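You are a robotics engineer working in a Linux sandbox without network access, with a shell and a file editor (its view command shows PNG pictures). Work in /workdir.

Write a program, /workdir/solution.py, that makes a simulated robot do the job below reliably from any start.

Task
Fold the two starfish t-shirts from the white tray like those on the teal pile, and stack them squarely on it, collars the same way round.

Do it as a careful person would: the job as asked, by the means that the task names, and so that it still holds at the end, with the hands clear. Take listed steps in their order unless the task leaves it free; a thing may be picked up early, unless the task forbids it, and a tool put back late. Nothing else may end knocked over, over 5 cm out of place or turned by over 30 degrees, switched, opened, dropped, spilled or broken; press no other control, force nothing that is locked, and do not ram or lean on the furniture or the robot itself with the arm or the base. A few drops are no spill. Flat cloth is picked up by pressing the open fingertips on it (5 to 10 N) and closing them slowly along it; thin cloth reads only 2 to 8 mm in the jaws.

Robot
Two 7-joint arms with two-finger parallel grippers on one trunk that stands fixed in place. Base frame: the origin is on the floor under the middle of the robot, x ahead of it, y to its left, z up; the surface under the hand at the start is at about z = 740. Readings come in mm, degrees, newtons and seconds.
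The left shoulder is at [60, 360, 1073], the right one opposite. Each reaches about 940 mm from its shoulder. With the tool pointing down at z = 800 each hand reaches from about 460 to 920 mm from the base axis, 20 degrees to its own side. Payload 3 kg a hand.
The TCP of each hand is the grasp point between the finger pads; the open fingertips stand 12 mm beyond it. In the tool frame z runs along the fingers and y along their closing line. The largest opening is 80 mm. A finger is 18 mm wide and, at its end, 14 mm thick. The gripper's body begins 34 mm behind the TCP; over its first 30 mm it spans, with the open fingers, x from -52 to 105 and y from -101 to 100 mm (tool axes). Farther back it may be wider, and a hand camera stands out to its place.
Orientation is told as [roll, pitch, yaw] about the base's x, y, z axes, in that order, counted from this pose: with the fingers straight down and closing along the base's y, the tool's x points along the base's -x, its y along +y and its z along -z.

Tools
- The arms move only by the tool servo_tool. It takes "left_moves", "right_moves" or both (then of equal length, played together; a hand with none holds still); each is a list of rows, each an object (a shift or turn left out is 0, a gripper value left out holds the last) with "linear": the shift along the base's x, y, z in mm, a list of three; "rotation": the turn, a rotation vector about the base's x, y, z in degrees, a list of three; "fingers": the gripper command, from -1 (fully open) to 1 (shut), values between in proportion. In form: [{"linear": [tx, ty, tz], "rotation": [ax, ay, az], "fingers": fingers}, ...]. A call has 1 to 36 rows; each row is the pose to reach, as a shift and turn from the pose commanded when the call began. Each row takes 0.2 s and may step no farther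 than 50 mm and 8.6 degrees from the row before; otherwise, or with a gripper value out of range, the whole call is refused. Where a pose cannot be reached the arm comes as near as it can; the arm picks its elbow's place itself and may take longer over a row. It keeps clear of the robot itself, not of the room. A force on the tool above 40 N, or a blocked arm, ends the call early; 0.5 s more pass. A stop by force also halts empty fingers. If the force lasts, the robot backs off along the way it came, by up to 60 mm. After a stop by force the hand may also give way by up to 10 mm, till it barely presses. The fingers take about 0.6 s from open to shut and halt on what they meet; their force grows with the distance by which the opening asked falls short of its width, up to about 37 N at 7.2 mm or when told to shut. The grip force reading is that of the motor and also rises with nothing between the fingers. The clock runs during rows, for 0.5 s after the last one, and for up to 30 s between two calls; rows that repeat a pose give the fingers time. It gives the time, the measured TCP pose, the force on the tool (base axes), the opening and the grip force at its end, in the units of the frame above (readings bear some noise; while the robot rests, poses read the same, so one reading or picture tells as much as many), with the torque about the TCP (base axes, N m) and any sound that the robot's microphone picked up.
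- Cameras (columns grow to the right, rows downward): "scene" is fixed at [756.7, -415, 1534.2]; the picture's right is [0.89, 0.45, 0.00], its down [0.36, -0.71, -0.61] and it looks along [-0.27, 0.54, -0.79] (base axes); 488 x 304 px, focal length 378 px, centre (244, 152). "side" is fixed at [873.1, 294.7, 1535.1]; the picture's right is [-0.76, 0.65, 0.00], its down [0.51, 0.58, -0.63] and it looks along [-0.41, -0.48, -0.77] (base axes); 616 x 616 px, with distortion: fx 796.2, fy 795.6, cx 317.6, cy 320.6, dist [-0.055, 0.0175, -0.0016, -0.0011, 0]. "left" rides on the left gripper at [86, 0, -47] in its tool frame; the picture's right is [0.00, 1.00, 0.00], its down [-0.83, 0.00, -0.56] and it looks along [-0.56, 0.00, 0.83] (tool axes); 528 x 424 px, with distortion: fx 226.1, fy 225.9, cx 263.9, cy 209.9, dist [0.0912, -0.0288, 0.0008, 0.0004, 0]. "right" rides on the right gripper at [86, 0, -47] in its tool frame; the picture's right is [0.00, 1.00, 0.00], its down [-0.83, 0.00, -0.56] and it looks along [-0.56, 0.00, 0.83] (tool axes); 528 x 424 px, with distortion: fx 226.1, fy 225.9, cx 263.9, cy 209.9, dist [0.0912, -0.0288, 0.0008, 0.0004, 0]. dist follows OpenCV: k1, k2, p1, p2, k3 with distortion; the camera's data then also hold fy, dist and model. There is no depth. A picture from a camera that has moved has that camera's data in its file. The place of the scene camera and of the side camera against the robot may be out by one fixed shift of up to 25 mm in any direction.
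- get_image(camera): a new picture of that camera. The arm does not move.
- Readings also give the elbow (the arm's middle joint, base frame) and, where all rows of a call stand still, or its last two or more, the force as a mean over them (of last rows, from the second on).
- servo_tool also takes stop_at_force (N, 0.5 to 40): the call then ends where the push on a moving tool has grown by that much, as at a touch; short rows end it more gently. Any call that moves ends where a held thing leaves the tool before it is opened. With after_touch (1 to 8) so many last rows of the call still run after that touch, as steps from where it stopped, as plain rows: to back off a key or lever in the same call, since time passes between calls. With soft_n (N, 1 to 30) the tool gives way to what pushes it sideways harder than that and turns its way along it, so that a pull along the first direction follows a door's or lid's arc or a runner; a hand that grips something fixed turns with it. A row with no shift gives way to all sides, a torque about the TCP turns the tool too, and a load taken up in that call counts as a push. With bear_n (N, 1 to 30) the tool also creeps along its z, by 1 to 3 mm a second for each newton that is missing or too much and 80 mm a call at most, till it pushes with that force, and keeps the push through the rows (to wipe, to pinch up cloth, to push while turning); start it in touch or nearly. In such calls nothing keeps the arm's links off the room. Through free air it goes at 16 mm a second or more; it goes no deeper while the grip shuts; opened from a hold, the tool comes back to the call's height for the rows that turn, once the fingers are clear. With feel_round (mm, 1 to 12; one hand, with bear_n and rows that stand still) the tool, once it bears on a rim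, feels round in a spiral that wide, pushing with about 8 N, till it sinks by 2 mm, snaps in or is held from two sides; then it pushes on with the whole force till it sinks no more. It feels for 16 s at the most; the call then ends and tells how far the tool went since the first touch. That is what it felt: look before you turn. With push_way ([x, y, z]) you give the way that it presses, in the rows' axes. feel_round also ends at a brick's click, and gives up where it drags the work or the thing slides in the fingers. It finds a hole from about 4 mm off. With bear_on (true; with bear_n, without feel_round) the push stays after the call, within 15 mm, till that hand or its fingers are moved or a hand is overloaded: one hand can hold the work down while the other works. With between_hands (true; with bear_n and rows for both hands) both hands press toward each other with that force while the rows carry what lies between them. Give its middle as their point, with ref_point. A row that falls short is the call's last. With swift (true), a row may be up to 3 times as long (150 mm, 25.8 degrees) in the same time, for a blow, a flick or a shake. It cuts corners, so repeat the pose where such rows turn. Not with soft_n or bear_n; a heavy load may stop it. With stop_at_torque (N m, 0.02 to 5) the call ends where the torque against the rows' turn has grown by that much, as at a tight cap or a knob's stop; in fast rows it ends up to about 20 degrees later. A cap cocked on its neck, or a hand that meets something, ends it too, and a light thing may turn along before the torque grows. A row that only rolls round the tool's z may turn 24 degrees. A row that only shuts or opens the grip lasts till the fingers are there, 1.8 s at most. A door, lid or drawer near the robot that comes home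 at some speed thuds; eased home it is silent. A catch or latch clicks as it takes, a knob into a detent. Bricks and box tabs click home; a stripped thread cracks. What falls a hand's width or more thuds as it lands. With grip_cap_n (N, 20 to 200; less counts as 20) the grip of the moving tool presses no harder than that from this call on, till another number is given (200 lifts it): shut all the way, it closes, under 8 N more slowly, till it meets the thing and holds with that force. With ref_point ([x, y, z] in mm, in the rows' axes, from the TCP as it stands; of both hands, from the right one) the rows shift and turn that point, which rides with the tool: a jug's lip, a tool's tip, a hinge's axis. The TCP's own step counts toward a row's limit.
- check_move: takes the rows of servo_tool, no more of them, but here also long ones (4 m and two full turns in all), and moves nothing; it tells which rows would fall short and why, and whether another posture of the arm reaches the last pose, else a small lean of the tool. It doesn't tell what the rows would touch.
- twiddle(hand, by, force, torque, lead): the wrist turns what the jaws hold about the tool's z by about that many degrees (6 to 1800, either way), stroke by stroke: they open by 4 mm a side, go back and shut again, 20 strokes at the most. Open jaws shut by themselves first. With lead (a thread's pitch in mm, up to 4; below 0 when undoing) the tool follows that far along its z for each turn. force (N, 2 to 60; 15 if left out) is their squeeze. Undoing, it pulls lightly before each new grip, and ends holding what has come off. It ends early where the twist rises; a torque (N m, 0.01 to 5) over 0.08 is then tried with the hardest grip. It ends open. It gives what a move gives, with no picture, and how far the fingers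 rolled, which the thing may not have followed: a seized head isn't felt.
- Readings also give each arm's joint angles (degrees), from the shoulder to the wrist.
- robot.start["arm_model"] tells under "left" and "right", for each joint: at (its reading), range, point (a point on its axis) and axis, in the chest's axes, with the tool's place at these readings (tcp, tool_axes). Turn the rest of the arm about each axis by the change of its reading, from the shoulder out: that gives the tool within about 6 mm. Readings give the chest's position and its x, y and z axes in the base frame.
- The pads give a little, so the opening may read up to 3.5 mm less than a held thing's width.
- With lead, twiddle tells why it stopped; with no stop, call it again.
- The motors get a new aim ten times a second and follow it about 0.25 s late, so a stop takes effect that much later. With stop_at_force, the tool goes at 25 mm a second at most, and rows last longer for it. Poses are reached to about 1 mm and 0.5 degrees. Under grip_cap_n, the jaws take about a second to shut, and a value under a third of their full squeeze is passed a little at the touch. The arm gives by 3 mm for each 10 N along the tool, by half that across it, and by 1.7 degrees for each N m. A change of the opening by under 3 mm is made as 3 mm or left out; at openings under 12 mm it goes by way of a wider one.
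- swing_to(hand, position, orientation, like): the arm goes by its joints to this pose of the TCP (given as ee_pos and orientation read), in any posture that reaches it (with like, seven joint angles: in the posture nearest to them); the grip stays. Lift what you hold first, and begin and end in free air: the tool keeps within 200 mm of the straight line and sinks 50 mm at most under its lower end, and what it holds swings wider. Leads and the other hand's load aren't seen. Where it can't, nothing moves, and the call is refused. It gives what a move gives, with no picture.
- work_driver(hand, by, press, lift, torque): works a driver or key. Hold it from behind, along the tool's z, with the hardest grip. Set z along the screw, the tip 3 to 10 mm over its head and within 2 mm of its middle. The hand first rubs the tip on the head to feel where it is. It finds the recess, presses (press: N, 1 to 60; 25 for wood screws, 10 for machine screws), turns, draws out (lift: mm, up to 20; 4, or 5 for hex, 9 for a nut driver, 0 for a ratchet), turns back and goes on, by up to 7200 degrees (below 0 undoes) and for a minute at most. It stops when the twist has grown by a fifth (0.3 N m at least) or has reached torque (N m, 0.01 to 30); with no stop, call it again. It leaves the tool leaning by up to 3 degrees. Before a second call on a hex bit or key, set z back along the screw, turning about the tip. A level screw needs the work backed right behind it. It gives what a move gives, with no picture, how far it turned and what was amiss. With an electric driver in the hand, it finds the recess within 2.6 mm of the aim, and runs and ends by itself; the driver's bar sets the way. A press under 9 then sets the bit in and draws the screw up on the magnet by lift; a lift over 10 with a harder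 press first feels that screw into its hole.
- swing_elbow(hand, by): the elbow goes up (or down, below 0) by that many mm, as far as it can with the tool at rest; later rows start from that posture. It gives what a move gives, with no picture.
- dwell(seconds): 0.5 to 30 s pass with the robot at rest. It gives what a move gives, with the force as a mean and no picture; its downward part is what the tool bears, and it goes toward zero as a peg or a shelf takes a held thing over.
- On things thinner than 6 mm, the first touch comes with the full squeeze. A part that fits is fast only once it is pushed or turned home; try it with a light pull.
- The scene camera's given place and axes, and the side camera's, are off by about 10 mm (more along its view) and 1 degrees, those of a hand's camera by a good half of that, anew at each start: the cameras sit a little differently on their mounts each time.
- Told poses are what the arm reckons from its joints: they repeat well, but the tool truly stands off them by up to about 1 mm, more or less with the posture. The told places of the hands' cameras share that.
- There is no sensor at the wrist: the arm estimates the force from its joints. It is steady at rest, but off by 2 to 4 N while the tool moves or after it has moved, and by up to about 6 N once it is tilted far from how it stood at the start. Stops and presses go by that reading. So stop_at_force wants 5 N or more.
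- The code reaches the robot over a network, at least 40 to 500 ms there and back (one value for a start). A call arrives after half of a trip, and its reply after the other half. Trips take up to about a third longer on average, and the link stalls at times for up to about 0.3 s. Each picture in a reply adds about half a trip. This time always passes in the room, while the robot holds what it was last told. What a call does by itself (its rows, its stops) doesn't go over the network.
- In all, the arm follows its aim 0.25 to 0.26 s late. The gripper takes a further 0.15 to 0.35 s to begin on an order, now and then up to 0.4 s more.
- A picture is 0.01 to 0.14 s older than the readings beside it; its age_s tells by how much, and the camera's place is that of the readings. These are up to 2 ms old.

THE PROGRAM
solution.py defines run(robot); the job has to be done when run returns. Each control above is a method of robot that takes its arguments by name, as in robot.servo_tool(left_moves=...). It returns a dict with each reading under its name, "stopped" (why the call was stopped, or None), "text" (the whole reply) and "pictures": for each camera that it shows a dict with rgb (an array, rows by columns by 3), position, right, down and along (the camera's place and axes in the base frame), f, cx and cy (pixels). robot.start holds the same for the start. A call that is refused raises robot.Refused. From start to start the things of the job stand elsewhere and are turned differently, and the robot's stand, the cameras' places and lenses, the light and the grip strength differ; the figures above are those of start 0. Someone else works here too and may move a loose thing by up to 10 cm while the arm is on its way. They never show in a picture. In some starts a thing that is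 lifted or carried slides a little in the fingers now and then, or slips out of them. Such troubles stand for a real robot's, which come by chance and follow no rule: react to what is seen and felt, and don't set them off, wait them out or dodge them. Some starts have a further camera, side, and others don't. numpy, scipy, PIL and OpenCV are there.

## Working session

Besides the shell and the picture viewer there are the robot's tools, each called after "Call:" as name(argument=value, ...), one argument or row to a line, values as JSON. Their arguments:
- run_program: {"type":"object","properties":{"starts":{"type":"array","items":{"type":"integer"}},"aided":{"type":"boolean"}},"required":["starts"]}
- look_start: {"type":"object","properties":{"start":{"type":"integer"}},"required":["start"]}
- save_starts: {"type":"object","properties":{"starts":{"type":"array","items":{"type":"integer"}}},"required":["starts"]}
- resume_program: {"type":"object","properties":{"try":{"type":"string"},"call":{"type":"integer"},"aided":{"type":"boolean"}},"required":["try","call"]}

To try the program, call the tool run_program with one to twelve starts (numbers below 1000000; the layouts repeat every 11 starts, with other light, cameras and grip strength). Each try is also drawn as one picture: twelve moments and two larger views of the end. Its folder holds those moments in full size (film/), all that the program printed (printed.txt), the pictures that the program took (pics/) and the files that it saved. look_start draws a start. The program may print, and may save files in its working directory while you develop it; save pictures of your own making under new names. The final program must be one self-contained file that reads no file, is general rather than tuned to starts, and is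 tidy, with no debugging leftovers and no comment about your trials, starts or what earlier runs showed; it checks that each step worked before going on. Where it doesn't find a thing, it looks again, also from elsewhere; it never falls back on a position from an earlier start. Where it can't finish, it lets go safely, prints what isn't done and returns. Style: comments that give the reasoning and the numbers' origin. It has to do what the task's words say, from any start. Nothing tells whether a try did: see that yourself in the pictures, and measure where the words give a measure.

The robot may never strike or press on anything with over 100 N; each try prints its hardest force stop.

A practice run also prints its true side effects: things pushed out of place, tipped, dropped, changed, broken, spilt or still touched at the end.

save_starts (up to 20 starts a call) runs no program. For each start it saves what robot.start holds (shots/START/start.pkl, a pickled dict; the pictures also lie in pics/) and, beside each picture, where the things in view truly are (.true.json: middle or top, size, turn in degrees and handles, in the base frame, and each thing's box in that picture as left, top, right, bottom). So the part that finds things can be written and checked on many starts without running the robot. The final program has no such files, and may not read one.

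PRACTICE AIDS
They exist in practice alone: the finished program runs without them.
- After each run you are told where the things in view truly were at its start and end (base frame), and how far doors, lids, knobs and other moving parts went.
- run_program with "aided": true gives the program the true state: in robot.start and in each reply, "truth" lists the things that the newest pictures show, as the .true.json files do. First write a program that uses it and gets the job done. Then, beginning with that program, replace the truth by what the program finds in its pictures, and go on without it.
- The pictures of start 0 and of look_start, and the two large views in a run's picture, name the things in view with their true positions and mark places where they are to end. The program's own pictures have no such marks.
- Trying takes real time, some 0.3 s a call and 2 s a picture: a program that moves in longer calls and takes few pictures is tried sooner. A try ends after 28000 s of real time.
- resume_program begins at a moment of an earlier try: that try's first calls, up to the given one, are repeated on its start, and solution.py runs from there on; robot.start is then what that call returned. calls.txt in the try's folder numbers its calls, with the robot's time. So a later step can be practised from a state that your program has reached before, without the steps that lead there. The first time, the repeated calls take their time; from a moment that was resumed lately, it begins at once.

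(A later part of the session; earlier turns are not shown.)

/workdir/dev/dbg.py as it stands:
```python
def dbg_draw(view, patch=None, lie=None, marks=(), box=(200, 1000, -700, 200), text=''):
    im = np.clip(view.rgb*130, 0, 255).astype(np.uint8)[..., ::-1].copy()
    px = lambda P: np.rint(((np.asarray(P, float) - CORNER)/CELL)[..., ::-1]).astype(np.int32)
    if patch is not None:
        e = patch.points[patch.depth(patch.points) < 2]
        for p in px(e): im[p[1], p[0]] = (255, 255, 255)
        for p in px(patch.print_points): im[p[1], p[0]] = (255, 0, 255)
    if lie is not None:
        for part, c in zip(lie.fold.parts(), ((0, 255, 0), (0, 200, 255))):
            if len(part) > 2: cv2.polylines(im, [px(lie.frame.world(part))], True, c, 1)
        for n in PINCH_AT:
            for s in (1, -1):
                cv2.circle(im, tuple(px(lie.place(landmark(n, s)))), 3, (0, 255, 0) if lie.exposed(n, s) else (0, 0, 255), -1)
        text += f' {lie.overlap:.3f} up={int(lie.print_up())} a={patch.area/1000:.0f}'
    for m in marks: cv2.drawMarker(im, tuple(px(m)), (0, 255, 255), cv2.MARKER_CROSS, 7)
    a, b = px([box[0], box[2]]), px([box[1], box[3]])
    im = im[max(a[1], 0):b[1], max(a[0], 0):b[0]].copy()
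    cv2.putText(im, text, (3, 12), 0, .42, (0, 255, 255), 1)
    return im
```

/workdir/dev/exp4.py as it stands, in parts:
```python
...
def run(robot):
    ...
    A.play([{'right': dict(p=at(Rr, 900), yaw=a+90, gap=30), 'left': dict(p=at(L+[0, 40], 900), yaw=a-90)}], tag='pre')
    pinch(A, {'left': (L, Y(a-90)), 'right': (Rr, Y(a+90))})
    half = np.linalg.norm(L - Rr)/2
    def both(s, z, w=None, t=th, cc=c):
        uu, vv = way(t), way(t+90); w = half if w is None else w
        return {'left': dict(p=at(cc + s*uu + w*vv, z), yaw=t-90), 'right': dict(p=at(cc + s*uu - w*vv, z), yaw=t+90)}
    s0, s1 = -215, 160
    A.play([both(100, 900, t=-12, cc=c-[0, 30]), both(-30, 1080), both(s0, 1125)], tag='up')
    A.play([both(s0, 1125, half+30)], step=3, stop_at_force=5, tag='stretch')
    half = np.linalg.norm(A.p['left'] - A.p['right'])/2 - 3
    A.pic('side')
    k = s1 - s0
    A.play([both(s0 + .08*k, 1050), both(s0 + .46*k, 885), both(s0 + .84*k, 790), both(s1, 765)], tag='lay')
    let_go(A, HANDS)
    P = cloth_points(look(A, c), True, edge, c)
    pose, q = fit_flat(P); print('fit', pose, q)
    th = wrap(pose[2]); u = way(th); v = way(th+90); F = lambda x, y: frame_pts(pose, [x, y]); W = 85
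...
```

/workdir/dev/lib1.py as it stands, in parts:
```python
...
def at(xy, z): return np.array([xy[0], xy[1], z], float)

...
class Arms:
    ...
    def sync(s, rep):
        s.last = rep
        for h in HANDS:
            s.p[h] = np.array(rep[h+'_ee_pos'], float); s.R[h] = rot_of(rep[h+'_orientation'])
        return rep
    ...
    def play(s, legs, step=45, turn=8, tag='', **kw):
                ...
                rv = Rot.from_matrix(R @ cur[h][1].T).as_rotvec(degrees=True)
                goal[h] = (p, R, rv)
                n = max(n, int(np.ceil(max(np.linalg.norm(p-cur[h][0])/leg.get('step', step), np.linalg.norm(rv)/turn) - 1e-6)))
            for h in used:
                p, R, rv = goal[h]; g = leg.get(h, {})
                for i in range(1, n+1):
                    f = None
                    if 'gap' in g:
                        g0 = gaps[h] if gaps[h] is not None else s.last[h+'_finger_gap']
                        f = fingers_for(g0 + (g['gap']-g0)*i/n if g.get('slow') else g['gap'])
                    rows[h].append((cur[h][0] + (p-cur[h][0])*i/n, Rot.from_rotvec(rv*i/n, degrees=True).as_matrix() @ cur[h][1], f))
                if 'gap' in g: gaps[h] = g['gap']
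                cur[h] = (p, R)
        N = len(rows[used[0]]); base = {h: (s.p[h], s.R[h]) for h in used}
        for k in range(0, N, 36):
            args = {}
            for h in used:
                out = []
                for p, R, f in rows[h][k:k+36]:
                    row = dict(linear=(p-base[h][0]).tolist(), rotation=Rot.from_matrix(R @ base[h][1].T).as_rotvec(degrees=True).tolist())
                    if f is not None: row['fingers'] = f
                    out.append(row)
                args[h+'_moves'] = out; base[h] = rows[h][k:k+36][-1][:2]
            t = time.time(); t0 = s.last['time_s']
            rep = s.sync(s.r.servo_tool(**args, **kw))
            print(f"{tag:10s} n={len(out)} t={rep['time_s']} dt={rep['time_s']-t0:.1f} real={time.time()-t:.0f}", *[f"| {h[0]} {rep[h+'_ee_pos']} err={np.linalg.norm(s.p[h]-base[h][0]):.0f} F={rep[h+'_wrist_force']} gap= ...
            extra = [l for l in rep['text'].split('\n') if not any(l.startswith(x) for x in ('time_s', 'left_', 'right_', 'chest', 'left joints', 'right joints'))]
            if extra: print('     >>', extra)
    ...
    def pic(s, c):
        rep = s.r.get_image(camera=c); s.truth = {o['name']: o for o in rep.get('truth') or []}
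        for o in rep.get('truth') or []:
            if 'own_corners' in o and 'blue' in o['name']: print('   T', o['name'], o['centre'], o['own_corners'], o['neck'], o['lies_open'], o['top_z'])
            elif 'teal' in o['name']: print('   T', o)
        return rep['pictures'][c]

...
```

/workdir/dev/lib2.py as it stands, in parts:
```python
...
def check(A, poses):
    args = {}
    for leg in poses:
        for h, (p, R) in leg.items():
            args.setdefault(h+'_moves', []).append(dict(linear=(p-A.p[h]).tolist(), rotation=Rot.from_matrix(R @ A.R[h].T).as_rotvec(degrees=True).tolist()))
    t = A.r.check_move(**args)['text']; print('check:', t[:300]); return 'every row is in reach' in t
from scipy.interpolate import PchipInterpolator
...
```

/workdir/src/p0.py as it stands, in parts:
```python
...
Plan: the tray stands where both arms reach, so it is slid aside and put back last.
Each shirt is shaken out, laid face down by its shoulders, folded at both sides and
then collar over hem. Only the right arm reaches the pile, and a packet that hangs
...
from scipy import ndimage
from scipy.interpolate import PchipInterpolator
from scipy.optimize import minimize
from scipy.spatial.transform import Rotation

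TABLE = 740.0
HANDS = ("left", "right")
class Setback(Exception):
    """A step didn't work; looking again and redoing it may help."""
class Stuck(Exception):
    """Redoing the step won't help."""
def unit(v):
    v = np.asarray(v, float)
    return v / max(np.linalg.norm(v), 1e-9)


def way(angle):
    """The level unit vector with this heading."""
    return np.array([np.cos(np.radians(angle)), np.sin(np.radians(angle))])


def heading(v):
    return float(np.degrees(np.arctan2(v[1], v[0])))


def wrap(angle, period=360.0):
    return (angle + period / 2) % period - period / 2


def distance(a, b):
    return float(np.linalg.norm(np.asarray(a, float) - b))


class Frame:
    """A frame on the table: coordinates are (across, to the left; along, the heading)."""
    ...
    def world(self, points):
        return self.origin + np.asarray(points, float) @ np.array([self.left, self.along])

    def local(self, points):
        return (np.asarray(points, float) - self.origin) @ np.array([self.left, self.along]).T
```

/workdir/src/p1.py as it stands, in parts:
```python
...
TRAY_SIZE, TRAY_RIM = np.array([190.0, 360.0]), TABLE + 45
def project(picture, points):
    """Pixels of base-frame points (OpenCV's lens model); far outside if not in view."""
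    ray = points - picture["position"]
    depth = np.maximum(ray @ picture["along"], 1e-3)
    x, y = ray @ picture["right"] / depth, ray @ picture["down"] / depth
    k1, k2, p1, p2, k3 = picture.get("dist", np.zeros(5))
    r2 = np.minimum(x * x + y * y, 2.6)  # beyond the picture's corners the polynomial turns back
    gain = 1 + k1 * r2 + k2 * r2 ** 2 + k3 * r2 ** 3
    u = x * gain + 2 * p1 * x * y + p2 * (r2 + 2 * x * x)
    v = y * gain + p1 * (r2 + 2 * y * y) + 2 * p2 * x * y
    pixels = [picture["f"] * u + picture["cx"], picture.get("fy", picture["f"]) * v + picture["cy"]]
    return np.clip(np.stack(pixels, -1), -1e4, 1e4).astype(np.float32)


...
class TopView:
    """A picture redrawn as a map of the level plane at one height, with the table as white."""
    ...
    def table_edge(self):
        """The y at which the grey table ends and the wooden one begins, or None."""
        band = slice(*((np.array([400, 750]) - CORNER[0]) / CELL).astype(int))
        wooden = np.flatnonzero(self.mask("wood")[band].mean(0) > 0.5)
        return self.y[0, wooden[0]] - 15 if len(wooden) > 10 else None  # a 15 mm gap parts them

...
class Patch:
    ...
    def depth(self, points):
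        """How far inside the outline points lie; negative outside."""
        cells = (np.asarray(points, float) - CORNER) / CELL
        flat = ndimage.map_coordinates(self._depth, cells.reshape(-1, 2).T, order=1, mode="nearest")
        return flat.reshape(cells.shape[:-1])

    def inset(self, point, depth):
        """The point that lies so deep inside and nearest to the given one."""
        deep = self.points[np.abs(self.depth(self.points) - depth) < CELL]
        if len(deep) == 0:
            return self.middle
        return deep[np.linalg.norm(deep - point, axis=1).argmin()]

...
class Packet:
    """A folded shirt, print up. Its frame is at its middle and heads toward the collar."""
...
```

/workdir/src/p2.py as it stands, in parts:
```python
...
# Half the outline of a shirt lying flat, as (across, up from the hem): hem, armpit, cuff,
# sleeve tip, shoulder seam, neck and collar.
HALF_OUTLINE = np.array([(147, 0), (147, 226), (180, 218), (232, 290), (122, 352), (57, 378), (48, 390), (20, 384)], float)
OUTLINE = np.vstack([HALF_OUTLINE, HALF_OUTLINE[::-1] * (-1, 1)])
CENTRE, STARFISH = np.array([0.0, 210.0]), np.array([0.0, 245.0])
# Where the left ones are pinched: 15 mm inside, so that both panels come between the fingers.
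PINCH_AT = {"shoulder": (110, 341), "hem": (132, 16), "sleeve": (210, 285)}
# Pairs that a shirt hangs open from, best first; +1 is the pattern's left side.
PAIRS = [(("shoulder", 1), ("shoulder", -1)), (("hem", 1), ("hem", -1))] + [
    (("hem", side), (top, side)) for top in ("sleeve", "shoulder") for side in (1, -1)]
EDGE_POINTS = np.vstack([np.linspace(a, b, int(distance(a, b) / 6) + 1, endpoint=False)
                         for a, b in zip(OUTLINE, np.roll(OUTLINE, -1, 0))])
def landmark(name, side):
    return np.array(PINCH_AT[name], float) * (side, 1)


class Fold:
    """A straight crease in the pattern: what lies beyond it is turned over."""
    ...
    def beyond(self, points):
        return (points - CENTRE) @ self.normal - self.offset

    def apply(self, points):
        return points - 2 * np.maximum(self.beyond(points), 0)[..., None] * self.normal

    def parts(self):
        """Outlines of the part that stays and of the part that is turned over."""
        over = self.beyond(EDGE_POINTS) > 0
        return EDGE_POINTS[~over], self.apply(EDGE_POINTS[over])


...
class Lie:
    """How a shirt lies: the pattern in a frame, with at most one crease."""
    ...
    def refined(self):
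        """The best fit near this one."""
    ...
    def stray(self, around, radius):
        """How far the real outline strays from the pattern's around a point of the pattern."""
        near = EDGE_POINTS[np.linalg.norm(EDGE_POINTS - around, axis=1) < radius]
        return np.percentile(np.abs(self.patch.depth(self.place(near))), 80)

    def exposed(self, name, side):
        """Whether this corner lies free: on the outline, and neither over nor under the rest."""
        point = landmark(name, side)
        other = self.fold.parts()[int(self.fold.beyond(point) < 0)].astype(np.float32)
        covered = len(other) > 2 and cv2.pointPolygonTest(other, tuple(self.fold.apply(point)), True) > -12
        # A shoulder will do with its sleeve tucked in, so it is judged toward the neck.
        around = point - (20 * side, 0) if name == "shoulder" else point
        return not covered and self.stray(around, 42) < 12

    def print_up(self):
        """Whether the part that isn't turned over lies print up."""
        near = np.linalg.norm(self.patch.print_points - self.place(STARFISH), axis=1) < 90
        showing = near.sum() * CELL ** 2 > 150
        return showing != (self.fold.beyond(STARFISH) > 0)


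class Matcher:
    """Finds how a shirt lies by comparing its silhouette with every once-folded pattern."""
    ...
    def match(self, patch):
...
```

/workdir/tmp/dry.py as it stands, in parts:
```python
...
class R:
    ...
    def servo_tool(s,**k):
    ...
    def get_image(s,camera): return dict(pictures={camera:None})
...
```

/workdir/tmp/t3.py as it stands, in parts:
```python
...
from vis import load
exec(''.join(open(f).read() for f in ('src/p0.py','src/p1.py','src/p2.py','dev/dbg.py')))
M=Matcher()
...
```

View /workdir/tmp/a.png

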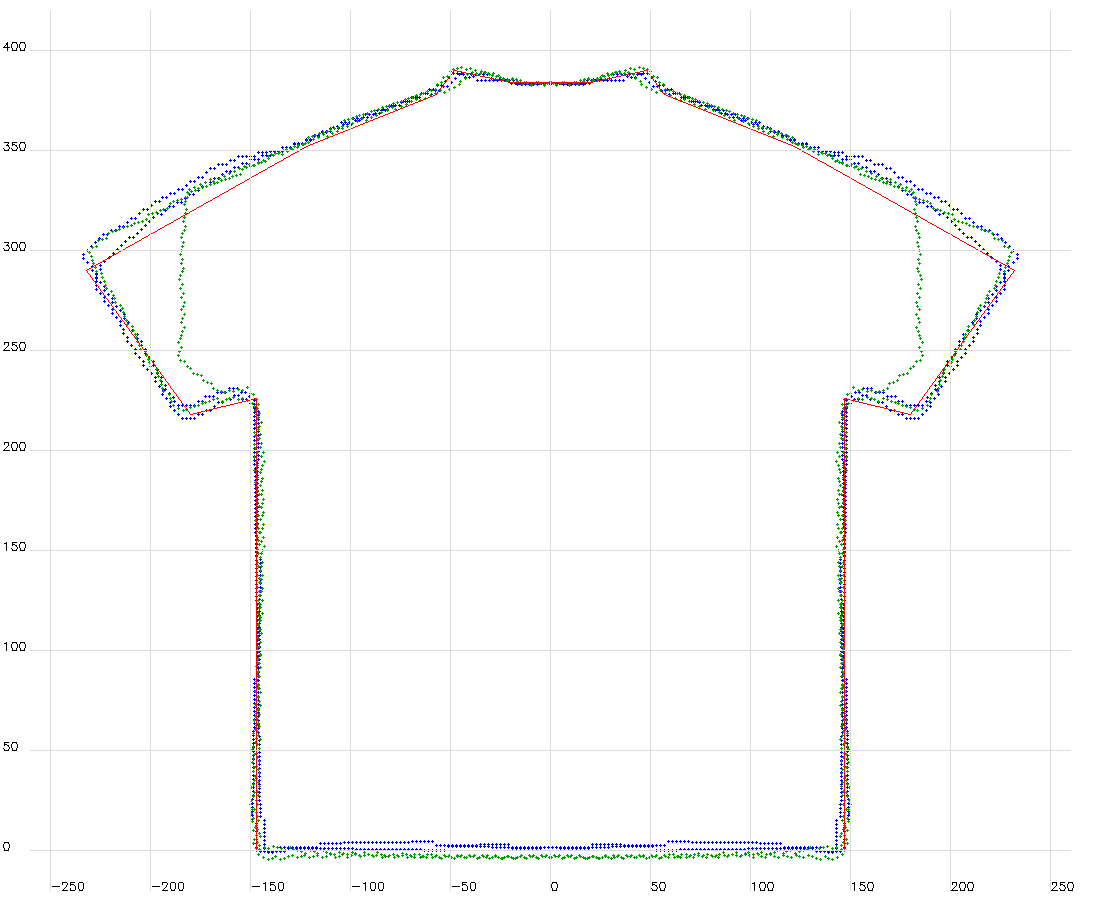

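```bash
cd /workdir; python3 - <<'E'
s=open('src/p2.py').read()
s=s.replace('''# sleeve tip, shoulder seam, neck and collar.
HALF_OUTLINE = np.array([(147, 0), (147, 226), (180, 218), (232, 290), (122, 352), (57, 378), (48, 390), (20, 384)], float)''','''# sleeve tip, top of the sleeve, neck and collar.
HALF_OUTLINE = np.array([(147, 0), (147, 228), (184, 220), (231, 297), (165, 339), (57, 380), (46, 389), (15, 384)], float)''')
s=s.replace('"shoulder": (110, 341), "hem": (132, 16), "sleeve": (210, 285)','"shoulder": (110, 344), "hem": (132, 16), "sleeve": (210, 291)')
old=s[s.index('    def exposed('):s.index('    def print_up')]
new='''    def exposure(self, name, side):
        """2 if this corner lies free, 1 if it is on the outline but overlaps the rest, else 0."""
        point = landmark(name, side)
        # A shoulder will do with its sleeve tucked in, so it is judged toward the neck.
        if self.stray(point - (20 * side, 0) if name == "shoulder" else point, 42) > 14:
            return 0
        other = self.fold.parts()[int(self.fold.beyond(point) < 0)].astype(np.float32)
        overlaps = len(other) > 2 and cv2.pointPolygonTest(other, tuple(self.fold.apply(point)), True) > -12
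        return 1 if overlaps else 2

'''
s=s.replace(old,new)
s=s.replace('''# Pairs that a shirt hangs open from, best first; +1 is the pattern's left side.
PAIRS = [(("shoulder", 1), ("shoulder", -1)), (("hem", 1), ("hem", -1))] + [
    (("hem", side), (top, side)) for top in ("sleeve", "shoulder") for side in (1, -1)]
''','')
open('src/p2.py','w').write(s)
s=open('dev/dbg.py').read().replace("(0, 255, 0) if lie.exposed(n, s) else (0, 0, 255)","[(0, 0, 255), (0, 200, 255), (0, 255, 0)][lie.exposure(n, s)]"); open('dev/dbg.py','w').write(s)
s=open('src/p0.py').read().replace("from scipy.interpolate import PchipInterpolator\n","").replace("from scipy.spatial.transform","from scipy.spatial.distance import cdist\nfrom scipy.spatial.transform"); open('src/p0.py','w').write(s)
E
cat > src/p3.py <<'E'
# ---------------------------------------------------------------- the arms

SHOULDER = {"left": np.array([60.0, 360.0, 1073.0]), "right": np.array([60.0, -360.0, 1073.0])}
STRAIGHT_DOWN = Rotation.from_matrix(np.diag([-1.0, 1.0, -1.0]))
CAMERA = np.array([86.0, 0.0, -47.0])  # in the tool frame
BRISK, SWIFT = 45, 110  # mm a row; the limits are 50, and 150 for swift rows
HOVER = TABLE + 95


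def pose(point, z, yaw, tilt=(0, 0)):
    """A hand's pose as one vector. The tilt points where the fingertips lean; its length is the angle."""
    return np.array([*point, z, yaw, *tilt], float)


def at_height(stance, z):
    """A stance is a dict with the pose of one hand or of both."""
    return {hand: pose(p[:2], z, p[3], p[4:]) for hand, p in stance.items()}


def abreast(left, right, z, line, splay=0):
    """Both hands on a line that heads from the right one to the left one.

    The jaws close across the line, the cameras face outward, and the bodies lean apart by splay.
    """
    return {"left": pose(left, z, line - 180, -splay * way(line)), "right": pose(right, z, line, splay * way(line))}


def spanning(middle, span, z, line=90, splay=0):
    return abreast(middle + span / 2 * way(line), middle - span / 2 * way(line), z, line, splay)


def leaning(tilt):
    return Rotation.from_rotvec([tilt[1], -tilt[0], 0], degrees=True)


def attitude(p):
    return leaning(p[4:]) * Rotation.from_euler("z", p[3], degrees=True) * STRAIGHT_DOWN


def camera_over(spot, height, yaw):
    """The pose that holds a hand's camera over a spot, looking down but for 12 degrees."""
    p = pose(spot, TABLE + height, yaw, -22 * way(yaw))
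    p[:3] -= attitude(p).apply(CAMERA)
    return p


def bearing(hand, point):
    return heading(point[:2] - SHOULDER[hand][:2])


def flange_and_wrist(hand, position, tilt):
    """From the arm's model: the last joint is 207 mm behind the TCP, the wrist 88 mm beside it."""
    angle = np.radians(np.linalg.norm(tilt))
    fingers = np.array([*np.sin(angle) * unit(tilt), -np.cos(angle)])
    flange = position - 207 * fingers
    outward = flange - SHOULDER[hand]
    return flange, flange - 88 * unit(outward - (outward @ fingers) * fingers)


def within_reach(hand, p):
    """The pose, leaned just enough to bring the wrist 240 to 702 mm from the shoulder."""
    def span(tilt):
        return distance(flange_and_wrist(hand, p[:3], tilt)[1], SHOULDER[hand])

    tilt, step = p[4:], way(bearing(hand, p)) * (1 if span(p[4:]) > 400 else -1)
    for _ in range(70):
        if 240 <= span(tilt) <= 702:
            break
        tilt = tilt + step
    return pose(p[:2], p[2], p[3], tilt)


def balls(hand, p):
    """Centres and radii of balls that cover an arm with its elbow up (links of 327 and 393 mm)."""
    shoulder = SHOULDER[hand]
    flange, wrist = flange_and_wrist(hand, p[:3], p[4:])
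    span, ahead = min(distance(wrist, shoulder), 719), unit(wrist - shoulder)
    foot = (327 ** 2 - 393 ** 2 + span ** 2) / (2 * span)
    elbow = shoulder + foot * ahead + np.sqrt(max(327 ** 2 - foot ** 2, 0)) * unit((0, 0, 1) - ahead[2] * ahead)
    axle = 45 * unit(np.cross(flange - p[:3], flange - wrist))
    tool = p[:3] + attitude(p).apply([(0, 0, -120), (0, -70, -65), (0, 70, -65), (-20, 0, -70), (82, 0, -55)])
    links = [(shoulder, elbow, 85), (elbow, wrist, 75), (wrist - axle, wrist + axle, 70), (flange, tool[0], 55),
             (tool[1], tool[2], 35), (tool[3], tool[4], 32), (p[:3], tool[0], 22)]
    return np.vstack([np.linspace(a, b, 9) for a, b, _ in links]), np.repeat([r for _, _, r in links], 9)


def clearance(rows):
    """The least distance between the two arms over these rows."""
    arms = [(balls("left", row["left"]), balls("right", row["right"])) for row in rows]
    return min((cdist(a, b) - a_radii[:, None] - b_radii).min() for (a, a_radii), (b, b_radii) in arms)


class Arms:
    """Moves the hands through stances and checks that they got there."""

    def __init__(self, robot):
        self.robot = robot
        self.stance = {hand: np.zeros(6) for hand in HANDS}
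        self.shut = set()
        self.read(robot.start, self.stance)

    def read(self, reply, aim):
        """Take in a reply. Yaw is counted on from the aim, so that a wrist never winds up."""
        self.reply = reply
        for hand, p in aim.items():
            turn = Rotation.from_euler("xyz", reply[hand + "_orientation"], degrees=True)
            fingers = turn.apply((0, 0, -1))
            tilt = np.degrees(np.arccos(np.clip(-fingers[2], -1, 1))) * unit(fingers[:2])
            yaw = heading((leaning(tilt).inv() * turn).apply((1, 0, 0)))
            self.stance[hand] = np.array([*reply[hand + "_ee_pos"], p[3] + wrap(yaw - p[3]), *tilt])

    def holds(self, hand):
        return hand in self.shut and self.reply[hand + "_finger_gap"] > 0.7  # empty jaws read 0, cloth 2 or more

    def plan(self, stances, step):
        """Rows for both hands, from where they are through the stances."""
        turn = max(8, step / 5.5)
        now, rows = self.stance, []
        for stance in stances:
            goal = {**now, **stance}
            count = int(max(distance(now[h][:3], goal[h][:3]) for h in HANDS) / step) + 1
            while True:
                leg = [{h: within_reach(h, now[h] + t * (goal[h] - now[h])) for h in HANDS}
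                       for t in np.linspace(0, 1, count + 1)]
                steepest = max((attitude(b[h]) * attitude(a[h]).inv()).magnitude()
                               for a, b in zip(leg, leg[1:]) for h in HANDS)
                if np.degrees(steepest) < turn or count > 60:
                    break
                count = max(count + 1, int(count * np.degrees(steepest) / turn))
            rows, now = rows + leg[1:], goal
        return rows

    def moves(self, rows, hands):
        """Rows in servo_tool's form."""
        def move(here, there):
            turn = attitude(there) * attitude(here).inv()
            return {"linear": (there - here)[:3].tolist(), "rotation": turn.as_rotvec(degrees=True).tolist()}

        return {h + "_moves": [move(self.stance[h], row[h]) for row in rows] for h in hands}

    def call(self, moves, aim, **options):
        """One servo call. True if it ended at the force that it was to stop at."""
        try:
            self.read(self.robot.servo_tool(**moves, **options), aim)
        except self.robot.Refused as refusal:
            raise Setback(f"a move was refused: {refusal}")
        stopped = self.reply["stopped"]
        if stopped and not ("stop_at_force" in options and "as much as was asked" in stopped):
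            raise Setback(stopped)
        for hand in self.shut:
            if not self.holds(hand):
                raise Setback(f"the {hand} hand is empty")
        return bool(stopped)

    def move(self, *stances, step=BRISK, gaps=None, **options):
        """Go through the stances. Gaps, by hand, are set on the way."""
        hands = [h for h in HANDS if any(h in stance for stance in stances)]
        rows = self.plan(stances, step)
        if step > BRISK:
            options["swift"] = True
        for first in range(0, len(rows), 36):
            part = rows[first:first + 36]
            moves = self.moves(part, hands)
            for hand, gap in (gaps or {}).items():
                moves[hand + "_moves"][0]["fingers"] = 1 - gap / 40
            if self.call(moves, part[-1], **options):
                return
            if max(distance(self.stance[h][:3], part[-1][h][:3]) for h in hands) > 20:
                raise Setback("a hand fell short of its aim")

    def route(self, goal, aside):
        """Stances to the goal that keep the arms apart: together if they can, else in turn."""
        singly = [{hand: p} for hand, p in goal.items()]
        routes = [[goal], singly, singly[::-1]]
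        routes += [[{h: aside[h] for h in hands}] + route for hands in (["right"], ["left"], HANDS) for route in routes]
        # Where they stand close at either end, no route can do better than that.
        wanted = min(30, clearance([self.stance, self.plan([goal], SWIFT)[-1]]) - 3)
        found = []
        for route in routes:
            found.append(clearance(self.plan(route, BRISK)))
            if found[-1] > wanted:
                break
        return routes[int(np.argmax(found))]

    def can(self, stances):
        """Whether both the model of the arms and the robot itself allow this path."""
        rows = self.plan(stances, SWIFT)[:36]
        if clearance(rows) < 0:
            return False
        try:
            return "every row is in reach" in self.robot.check_move(**self.moves(rows, HANDS))["text"]
        except self.robot.Refused:
            return False

    def grip(self, hands, still_rows=0, **options):
        """Shut the jaws in place. Rows that stand still first give bear_n the time to press."""
        self.shut |= set(hands)
        self.call({h + "_moves": [{}] * still_rows + [{"fingers": 1}] for h in hands}, self.stance, **options)

    def release(self, hands, gap):
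        self.shut -= set(hands)
        self.call({h + "_moves": [{"fingers": 1 - gap / 40}] for h in hands}, self.stance)

    def shifted(self, hands, shift):
        return {h: self.stance[h] + (*shift, 0, 0, 0) for h in hands}


E
cat > src/p4.py <<'E'
# ---------------------------------------------------------------- the job

WORK_X = 510.0  # a shirt centred here has hem and collar within both arms' reach
HALF_WIDTH = 87.0  # of a folded shirt: those on the pile measure 180 by 199
LOOK_HEIGHT = 480.0  # from here a hand camera sees a whole open shirt past its fingers
TRAILER = 130.0  # a packet drawn by its folded edge turns about a point this far behind the pinch


def require(condition, trouble):
    if not condition:
        raise Setback(trouble)


class Job:
    def __init__(self, robot):
        self.robot, self.arms, self.matcher = robot, Arms(robot), Matcher()
        self.camera_shift = np.zeros(2)
        self.edge, self.work = 150.0, np.array([WORK_X, -120.0])  # until the table has been seen
        self.tray_home = self.pile = self.pile_in_top = None
        self.stacked = []
        self.tried = 0

    # ---- getting about and looking

    @property
    def aside(self):
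        """Where each hand waits, out of the other's way."""
        return {"left": pose((410, self.work[1] + 330), 975, -45), "right": pose((560, self.work[1] - 230), 1000, 80)}

    def travel(self, goal, gap=None):
        """Through free air; a hand that has no goal goes aside."""
        self.arms.move(*self.arms.route({**self.aside, **goal}, self.aside), step=SWIFT,
                       gaps=gap and dict.fromkeys(goal, gap))

    def picture(self):
        picture = dict(self.robot.get_image(camera="right")["pictures"]["right"])
        for name in ("position", "right", "down", "along"):
            picture[name] = np.array(picture[name], float)
        picture["position"] -= self.camera_shift @ [picture["right"], picture["down"]]
        return picture

    def look(self, spot, height=LOOK_HEIGHT, yaw=0):
        self.travel({"right": camera_over(spot, height, yaw)}, gap=80)
        return self.picture()

    def search(self, what, spot, detect, height=LOOK_HEIGHT):
        """Look for a thing where it should be, then all over the table."""
        for place in [spot] + [(x, y) for x in (480, 720) for y in (-150, -500, -850)]:
            found = detect(self.look(place, height))
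            if found is not None:
                return found
            height = LOOK_HEIGHT
        raise Stuck(f"the {what} can't be found")

    def find(self, colour, spot, plane, height=LOOK_HEIGHT, convex=False):
        """A garment's patch, seen whole and from above."""
        def detect(picture):
            return TopView(picture, plane).patch(colour, self.edge + 150, convex)  # the blue gift tray lies beyond

        patch = self.search(f"{colour} shirt", spot, detect, height)
        if patch.cut_off or distance(patch.middle, spot) > height / 4:
            patch = self.search(f"{colour} shirt", patch.middle, detect, height)
        return patch

    def find_packet(self, colour, spot, plane):
        return Packet(self.find(colour, spot, plane, plane - TABLE + 310, convex=True))

    def tray_in(self, picture):
        return TopView(picture, TRAY_RIM).tray(self.edge + 100)

    def survey(self):
        """Find the table's edge, the tray and the pile, and correct the camera's given place."""
        self.edge = self.search("table's edge", self.work, lambda picture: TopView(picture, TABLE).table_edge())
        # An open shirt is 460 wide. Too far right for the left arm, it may lap onto the wooden table.
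        y = min(self.edge - 245, -120)
        self.work = np.array([WORK_X, y if y > -250 else self.edge - 160])
        spot = (self.tray_in(self.picture()) or self.search("tray", self.work, self.tray_in)).origin
        # The camera's error turns with the hand and the tray doesn't, so two views tell them apart.
        pictures = [self.look(spot, yaw=yaw) for yaw in (0, 150)]
        trays = [self.tray_in(picture) for picture in pictures]
        require(all(trays), "the tray isn't seen from both sides")
        axes = [np.array([picture["right"][:2], picture["down"][:2]]).T for picture in pictures]
        shift = np.linalg.solve(axes[0] - axes[1], trays[0].origin - trays[1].origin)
        require(np.linalg.norm(shift) < 22, "the tray moved between two views")
        self.camera_shift += shift

    # ---- handling

    def let_go(self):
        """Set down whatever is held, open both hands and lift them."""
        arms = self.arms
        holding = [h for h in HANDS if arms.holds(h) and arms.stance[h][2] > HOVER]
        arms.shut.clear()
        steps = [lambda: arms.release(HANDS, 40), lambda: arms.move(self.lifted(HANDS))]
        if holding:
            steps.insert(0, lambda: arms.move(at_height({h: arms.stance[h] for h in holding}, HOVER)))
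        for step in steps:
            try:
                step()
            except Setback as trouble:
                print("While letting go:", trouble)

    def lifted(self, hands):
        """The hands where they are, but above everything on the table."""
        return {h: at_height(self.arms.stance, max(self.arms.stance[h][2], TABLE + 170))[h] for h in hands}

    def persist(self, tries, step, *arguments):
        """Do a step, and do it again after a setback."""
        for _ in range(tries):
            try:
                return step(*arguments)
            except Setback as trouble:
                print("Setback:", trouble)
                self.let_go()
        raise Stuck(f"{tries} tries to {step.__name__.replace('_', ' ')} failed")

    def pinch(self, stance, gap=30, thickness=8):
        """From above the stance: press the open fingertips on the cloth with 7 N, and shut them."""
        self.arms.move(at_height(stance, TABLE + 12 + thickness), gaps=dict.fromkeys(stance, gap))
        self.arms.grip(stance, still_rows=4 if thickness < 10 else 6, bear_n=7)

    def pinch_with_both(self, left, right, line, splays, then=(), gap=30, thickness=8):
        """Pinch two points with the least splay at which the arms can, and go on as told. Gives the splay."""
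        for splay in splays:
            stance = abreast(left, right, TABLE + 15, line, splay)
            route = self.arms.route(at_height(stance, HOVER), self.aside)
            after = [abreast(a, b, z, line, splay) for a, b, z in then]
            if self.arms.can(route + [stance] + after):
                self.travel(at_height(stance, HOVER), gap)
                self.pinch(stance, gap, thickness)
                return splay
        return None

    def put_down(self, hands, gap=30, shift=(0, 0, 80)):
        self.arms.release(hands, gap)
        self.arms.move(self.arms.shifted(hands, shift))

    # ---- the tray

    def slide_tray(self, tray, route):
        """Take the tray by its right wall, on the half that the shirt is not in, and slide it."""
        def hand(frame):
            return {"right": pose(frame.world((2 - TRAY_SIZE[0] / 2, 95)), TRAY_RIM - 13, frame.angle)}

        self.travel(at_height(hand(tray), TABLE + 160), gap=44)
        self.arms.move(hand(tray))
        self.arms.grip(["right"])
        self.arms.move(*[hand(frame) for frame in route])
        self.put_down(["right"], 40, (0, 0, 130))

    def bring_tray(self, park):
        """Slide the tray to the far side of the table, or back to where it stood."""
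        parked = Frame((885, self.edge - 470), -90)
        goal = parked if park else self.tray_home
        spot = self.work if park else parked.origin - (140, 0)
        for _ in range(3):
            tray = self.search("tray", spot, self.tray_in)
            tray = Frame(tray.origin, wrap(tray.angle + 45, 180) - 45)
            if distance(tray.origin, goal.origin) < 25 and abs(tray.angle - goal.angle) < 10:
                return
            if self.tray_home is None or (park and not self.tray_touched):
                self.tray_home = tray
            # It goes round the shirt that lies beside it, and keeps off the pile.
            home = self.tray_home
            route = [Frame((home.origin[0], self.edge - 450), home.angle), Frame((660, self.edge - 500), -45)]
            if park:
                route = [frame for frame in route if frame.origin[0] > tray.origin[0] - 50]
            else:
                route = [frame for frame in route[::-1] if tray.origin[1] < self.edge - 400 and frame.origin[0] < tray.origin[0] + 50]
            self.tray_touched = True
            self.slide_tray(tray, route + [goal])
            spot = goal.origin - (140 * park, 0)
        raise Setback("the tray doesn't stay where it is slid")

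    # ---- opening a shirt out

    def draw_out(self, colour, patch):
        """Lift a heap by a thin grab at its top, and lay it down as a rope with its low end to the left."""
        self.tried += 1
        patch = self.find(colour, patch.middle, TABLE + 50)
        spot = patch.inset(patch.middle + 25 * way(140 * self.tried), patch.depth(patch.points).max() - 10)
        # Far out the hand leans, which would bring a camera on its near side down to the tray's rim.
        far = distance(spot, SHOULDER["right"][:2]) > 760
        stance = {"right": pose(spot, TABLE + 170, bearing("right", spot) + 180 * far)}
        self.travel(stance, gap=40)
        for z in (85, 62, 40) if patch.area < 30000 else ():
            self.arms.move(at_height(stance, TABLE + z), gaps={"right": 40})
            try:
                self.arms.grip(["right"])
                break
            except Setback:
                self.arms.release(["right"], 40)
        else:
            self.pinch(stance, thickness=14)
        y = self.work[1]
        clear = pose(spot + 0.25 * (self.work - spot), TABLE + 330, stance["right"][3])
        rope = [pose((500, y + offset), TABLE + z, 45) for offset, z in ((130, 490), (100, 340), (-50, 160), (-230, 55))]
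        self.arms.move(*[{"right": p} for p in (clear, *rope)])
        self.put_down(["right"], 50, (0, -40, 110))
        return self.find(colour, self.work, TABLE + 8)

    def pinch_tip(self, hand, tip, inward):
        """Pinch a corner with the jaws closing along the way inward. Gives the hand's pose."""
        yaw = -45 if hand == "left" else 45
        return {hand: pose(tip, HOVER, yaw + wrap(heading(inward) - 90 - yaw, 180))}

    def shake_out(self, colour, patch):
        """Hang the shirt by one corner: its lowest point is then another corner, for the other hand."""
        tips = [patch.tip(way(angle)) for angle in range(0, 360, 30)]
        tips = [tip for tip in tips if distance(tip[0], SHOULDER["left"][:2]) < 790 and tip[0][0] > 300]
        if patch.area < 30000 or not tips:
            tip = self.draw_out(colour, patch).tip(way(90))
        else:
            self.tried += 1
            tip = max(tips, key=lambda tip: distance(tip[0], patch.middle) + 30 * way(140 * self.tried) @ tip[1])
        stance = self.pinch_tip("left", *tip)
        self.travel(stance, gap=30)
        self.pinch(stance, thickness=12)
        # The longest hang, from a hem corner to the far sleeve, is 480 mm. Its end is laid on the table.
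        spot = np.array([500, max(self.edge - 400, -330)])
        path = [pose(tip[0], TABLE + 140, stance["left"][3])]
        path += [pose(spot + (0, y), TABLE + z, -90) for y, z in ((60, 530), (80, 400), (310, 250))]
        self.arms.move({**self.arms.stance, "left": path[0], "right": pose(spot - (-20, 330), 1050, 60)},
                       *[{"left": p} for p in path[1:]])
        self.arms.move({"right": camera_over(spot - (0, 40), 400, 60)}, step=SWIFT, gaps={"right": 80})
        tail = TopView(self.picture(), TABLE + 8).patch(colour, spot[1] + 330)
        require(tail is not None, "the hanging shirt's end isn't seen")
        stance = self.pinch_tip("right", *tail.tip(way(-90)))
        require(clearance(self.arms.plan([stance], BRISK)) > 0, "the shirt hangs too short for the other hand")
        self.arms.move(stance, step=SWIFT, gaps={"right": 30})
        self.pinch(stance, thickness=12)
        self.lay_out(depth=290, longest=500, toward=1, y=self.work[1] + 40)

    def lay_out(self, depth, longest, toward, y, splay=0):
        """Lift what both hands hold till it hangs free, pull its top edge straight, and trail it down.

        depth is how far it hangs; the hands end at the far side (toward 1) or at the near side (-1).
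        """
        arms = self.arms
        left, right = (arms.stance[h][:3] for h in HANDS)
        middle, line, span = (left + right) / 2, 90 + wrap(heading(left - right) - 90), distance(left, right)
        start, end = WORK_X - toward * (depth / 2 + 50), WORK_X + toward * (depth / 2 - 35)
        top = TABLE + depth + 25
        # High up, the arms cross unless the hands stand side by side, so they turn while still low.
        rise = []
        for t in (0.1, 0.25, 0.4, 0.55, 0.75, 1):
            turned = min(t / 0.55, 1)
            rise.append(spanning(middle[:2] + t ** 1.5 * ((start, y) - middle[:2]), span,
                                 middle[2] + t * (top - middle[2]), line + turned * (90 - line), splay * (1 - t)))
        arms.move(*rise)
        arms.move(spanning(np.array([start, y]), max(longest, span + 10), top), step=4, stop_at_force=5)
        span = distance(arms.stance["left"][:3], arms.stance["right"][:3]) - 6
        # Down first, till the low edge touches, then along about as fast as the cloth is paid out.
        arms.move(*[spanning(np.array([start + along * (end - start), y]), span, TABLE + 25 + up * depth)
                    for along, up in ((0.08, 0.79), (0.46, 0.33), (0.84, 0.07), (1, 0))])
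        self.put_down(HANDS)

    def ways_to_hang(self, lie):
        """Pairs of corners for the left and right hand, best first, with how to lay the shirt from them.

        Hung by its shoulders, each in the proper hand, it comes to lie face down with the collar
        away. By its hem it does so too, but the sleeves may tuck in. Hung by one side, it is laid
        so that the left hand's shoulder comes to the near side, where that hand can take it next.
        """
        proper = -1 if lie.print_up() else 1
        ends = [[((name, side), (name, -side), depth, toward) for name, depth, toward in (("shoulder", 360, 1), ("hem", 380, -1))]
                for side in (proper, -proper)]
        sides = [(*pair, depth, -side * proper) for top, depth in (("sleeve", 410), ("shoulder", 360)) for side in (1, -1)
                 for pair in ((("hem", side), (top, side)), ((top, side), ("hem", side)))]

        def exposure(hang):
            return min(lie.exposure(*corner) for corner in hang[:2])

        return sorted([hang for hang in ends[0] + sides + ends[1] if exposure(hang)], key=exposure, reverse=True)

    def hang_and_lay(self, lie):
        """Lay the shirt out anew from two corners. False if no pair can be taken."""
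        for *corners, depth, toward in self.ways_to_hang(lie):
            marks = [landmark(*corner) for corner in corners]
            left, right = (lie.patch.inset(lie.place(mark), 15) for mark in marks)
            line = 90 + wrap(heading(left - right) - 90)
            reaches = [distance(point, SHOULDER[h][:2]) for h, point in zip(HANDS, (left, right))]
            if not -15 < line < 205 or max(reaches) > 830 or distance(left, right) < 150 or min(left[0], right[0]) < 260:
                continue
            splay = self.pinch_with_both(left, right, line, (0, 8, 14))
            if splay is not None:
                sideways = corners[0][0] != corners[1][0]
                self.lay_out(depth, distance(*marks) + 50, toward, self.work[1] + 50 * sideways, splay)
                return True
        return False

    def is_ready(self, lie):
        """Whether the shirt lies flat and face down, collar away, where both hands can fold it."""
        return (lie.overlap > 0.94 and not lie.print_up()
                and max(lie.stray(landmark(name, side), 60) for name in PINCH_AT for side in (1, -1)) < 13
                and abs(lie.frame.angle) < 12 and distance(lie.frame.world(CENTRE), self.work + (15, 0)) < 45)

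    def spread(self, colour):
        """Open the shirt out until it is ready to fold, and tell how it lies."""
        best, stalled = 0, 0
        for _ in range(9):
            patch = self.find(colour, self.work, TABLE + 5)
            lie = self.matcher.match(patch)
            flat = Lie(patch, lie.frame, Fold()).refined()
            if self.is_ready(flat):
                return flat
            # The corners can be misread. Then the shirt gets no larger, and it is shaken out afresh.
            best, stalled = max(best, patch.area), 0 if patch.area > 0.95 * max(1.1 * best, 0) or lie.overlap > 0.94 else stalled + 1
            if lie.overlap < 0.85 or stalled > 1 or not self.hang_and_lay(lie):
                self.shake_out(colour, patch)
                best = 0
        raise Setback(f"the {colour} shirt doesn't lie flat")

    # ---- folding

    def fold_over(self, starts, ends, line, splays, arch, end_z, gap=30, thickness=8):
        """Pinch two points and carry them over to their ends along a flattened half circle."""
        starts, ends = np.array(starts), np.array(ends)
        radii = np.linalg.norm(ends - starts, axis=1) / 2
        path = []
        for angle in np.linspace(0, np.pi, 9 if radii.max() < 140 else 13)[1:]:
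            t = (1 - np.cos(angle)) / 2
            path.append((*(starts + t * (ends - starts)), TABLE + 16 + t * (end_z - TABLE - 16), np.sin(angle) * arch * radii))
        splay = self.pinch_with_both(*starts, line, splays, [(a, b, z + up.mean()) for a, b, z, up in path[3::4]], gap, thickness)
        require(splay is not None, "the hands can't reach this fold")
        stances = [abreast(a, b, z, line, splay) for a, b, z, _ in path]
        for stance, (*_, up) in zip(stances, path):
            for hand, height in zip(HANDS, up):
                stance[hand][2] += height
        self.arms.move(*stances)
        self.arms.release(HANDS, gap)
        # Leaving toward the free edge smooths the flap down, where leaving straight up may lift it.
        self.arms.move(self.arms.shifted(HANDS, (*15 * unit((ends - starts).sum(0)), 20)), self.arms.shifted(HANDS, (0, 0, 85)))

    def fold_side(self, frame, patch, side):
        """Turn one side over onto the back, by its hem corner and its sleeve's tip."""
        x, y = (frame.local(patch.points) * (side, 1)).T
        hem = y[np.abs(x - 125) < 8].min()
        corner = np.array([x[np.abs(y - hem - 18) < 5].max() - 13, hem + 16])
        sleeve = frame.local(patch.tip(side * frame.left + 0.3 * frame.along)[0]) * (side, 1)
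        # Each is mirrored in the crease, but short by the cloth that the bend and the pinch take up.
        ends = [(2 * HALF_WIDTH - point[0] + slack, point[1]) for point, slack in ((corner, 4), (sleeve, 24))]
        starts, ends = (frame.world(np.array(points) * (side, 1)) for points in ((corner, sleeve), ends))
        self.fold_over(starts, ends, frame.angle + 180, (8, 14), arch=0.75, end_z=TABLE + 26)

    def check_sides(self, frame, patch, sides):
        """The folded sides must run straight, at the right distance from the shirt's middle."""
        x, y = frame.local(patch.points).T
        for side in sides:
            edge = np.array([(side * x[np.abs(y - up) < 12]).max(initial=0) for up in range(20, 341, 20)])
            require(np.abs(edge - HALF_WIDTH).max() < 16, "a side isn't folded straight")

    def fold_in_half(self, frame, patch):
        """Bring the shoulders over to the hem, which turns the print up."""
        x, y = frame.local(patch.points).T
        top, hem = y.max(), np.median([y[np.abs(x - across) < 6].min() for across in (-50, 0, 50)])
        middles = [(x[band].min() + x[band].max()) / 2 for band in (np.abs(y - top + 55) < 8, np.abs(y - hem - 25) < 8)]
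        starts, ends = [], []
        for across in (63, -63):  # the hands' bodies allow no less, and the creases are 24 mm farther out
            along = y[np.abs(x - middles[0] - across) < 6].max() - 16
            starts.append(frame.world((middles[0] + across, along)))
            # The thick fold takes up cloth; the collar is to end just over the hem.
            ends.append(frame.world((middles[1] + across, hem + top - along + 17)))
        self.fold_over(starts, ends, frame.angle + 90, (14, 17, 20), arch=0.6, end_z=TABLE + 36, gap=38, thickness=14)

    def is_neat(self, packet):
        """The task allows 25 mm in size and 15 mm sticking out; some of that is kept for the camera."""
        return (packet.printed and packet.fill > 0.915 and packet.overhang < 13
                and abs(packet.width - 180) < 20 and abs(packet.length - 196) < 20)

    def fold(self, colour):
        lie = self.spread(colour)
        frame, patch = lie.frame, lie.patch
        self.fold_side(frame, patch, 1)
        patch = self.find(colour, self.work, TABLE + 6)
        frame = Lie(patch, frame, Fold(0, HALF_WIDTH)).refined().frame  # the fold may have drawn it along
        self.check_sides(frame, patch, [1])
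        self.fold_side(frame, patch, -1)
        patch = self.find(colour, self.work, TABLE + 8)
        self.check_sides(frame, patch, [1, -1])
        self.fold_in_half(frame, patch)
        packet = self.find_packet(colour, frame.world((0, 95)), TABLE + 16)
        require(self.is_neat(packet), f"the {colour} shirt isn't folded neatly")
        return packet

    # ---- stacking

    def pile_top(self):
        return TABLE + 38 + 22 * len(self.stacked)

    def find_pile(self):
        """The teal shirts' frame. Once they are covered, it goes with the shirt that lies on them."""
        spot = self.pile.origin if self.pile else (450, self.edge - 900)
        if not self.stacked:
            top = self.find_packet("teal", spot, self.pile_top() - 3)
            require(top.printed, "the pile's collar can't be told")
            return top.frame
        top = self.find_packet(self.stacked[-1], spot, self.pile_top() - 3).frame
        return Frame(top.world(self.pile_in_top.origin), top.angle + self.pile_in_top.angle)

    def draw_onto_pile(self, packet):
        """Pinch the folded edge, draw the packet like a trailer to the pile's collar end, and up over it."""
        def hitch(point, z, course, tilt=12):
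            # The fingertips lean back toward the packet, so that its edge leaves them flat.
            return {"right": pose(point, z, course + 90, -tilt * way(course))}

        pile, top = self.pile, self.pile_top()
        course = wrap(packet.frame.angle + 180)
        # The inner finger lands 34 mm inside the edge and the outer one beside it, so all layers are taken.
        start = packet.frame.world((0, 10 - packet.length / 2))
        self.travel(at_height(hitch(start, 0, course), HOVER + 20), gap=44)
        self.pinch(hitch(start, 0, course), gap=44, thickness=16)
        # It passes the pile's corner with 11 mm to spare, and goes on beyond it as far as the arm reaches.
        axle, corner = start - TRAILER * way(course), pile.world((90, 100))
        passing = heading(corner - axle) + np.degrees(np.arcsin(min(99 / distance(corner, axle), 1)))
        turns = [Frame(corner, passing).world((99, beyond)) for beyond in range(85, -100, -5)]
        turn = next((point for point in turns if distance(point, SHOULDER["right"][:2]) < 815), turns[-1])
        path = [hitch(axle + TRAILER * way(angle), TABLE + 24, angle) for angle in np.linspace(course, passing, 5)]
        path.append(hitch(turn, TABLE + 24, passing))
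        # The tail comes from the left and lags, so the hand swings out to the right on the way.
        final, last = wrap(pile.angle) - 180, 13 - packet.length / 2
        for across, along, up, turned, tilt in ((0, 135, 32, 0.5, 15), (-10, 115, 72, 1, 20), (-16, 50, 72, 1, 20),
                                                (-10, -20, 52, 1, 20), (-2, last + 16, 30, 1, 15), (0, last, 25, 1, 12)):
            path.append(hitch(pile.world((across, along)), top + up, passing + turned * (final - passing), tilt))
        self.arms.move(*path, step=30)
        self.put_down(["right"], 45, (*-30 * pile.along, 60))
        self.arms.move(self.arms.shifted(["right"], (0, 0, 60)))

    def fold_and_stack(self, colour):
        packet = self.fold(colour)
        self.pile = self.find_pile()
        self.draw_onto_pile(self.find_packet(colour, packet.frame.origin, TABLE + 16))
        packet = self.find_packet(colour, self.pile.origin, self.pile_top() + 19)
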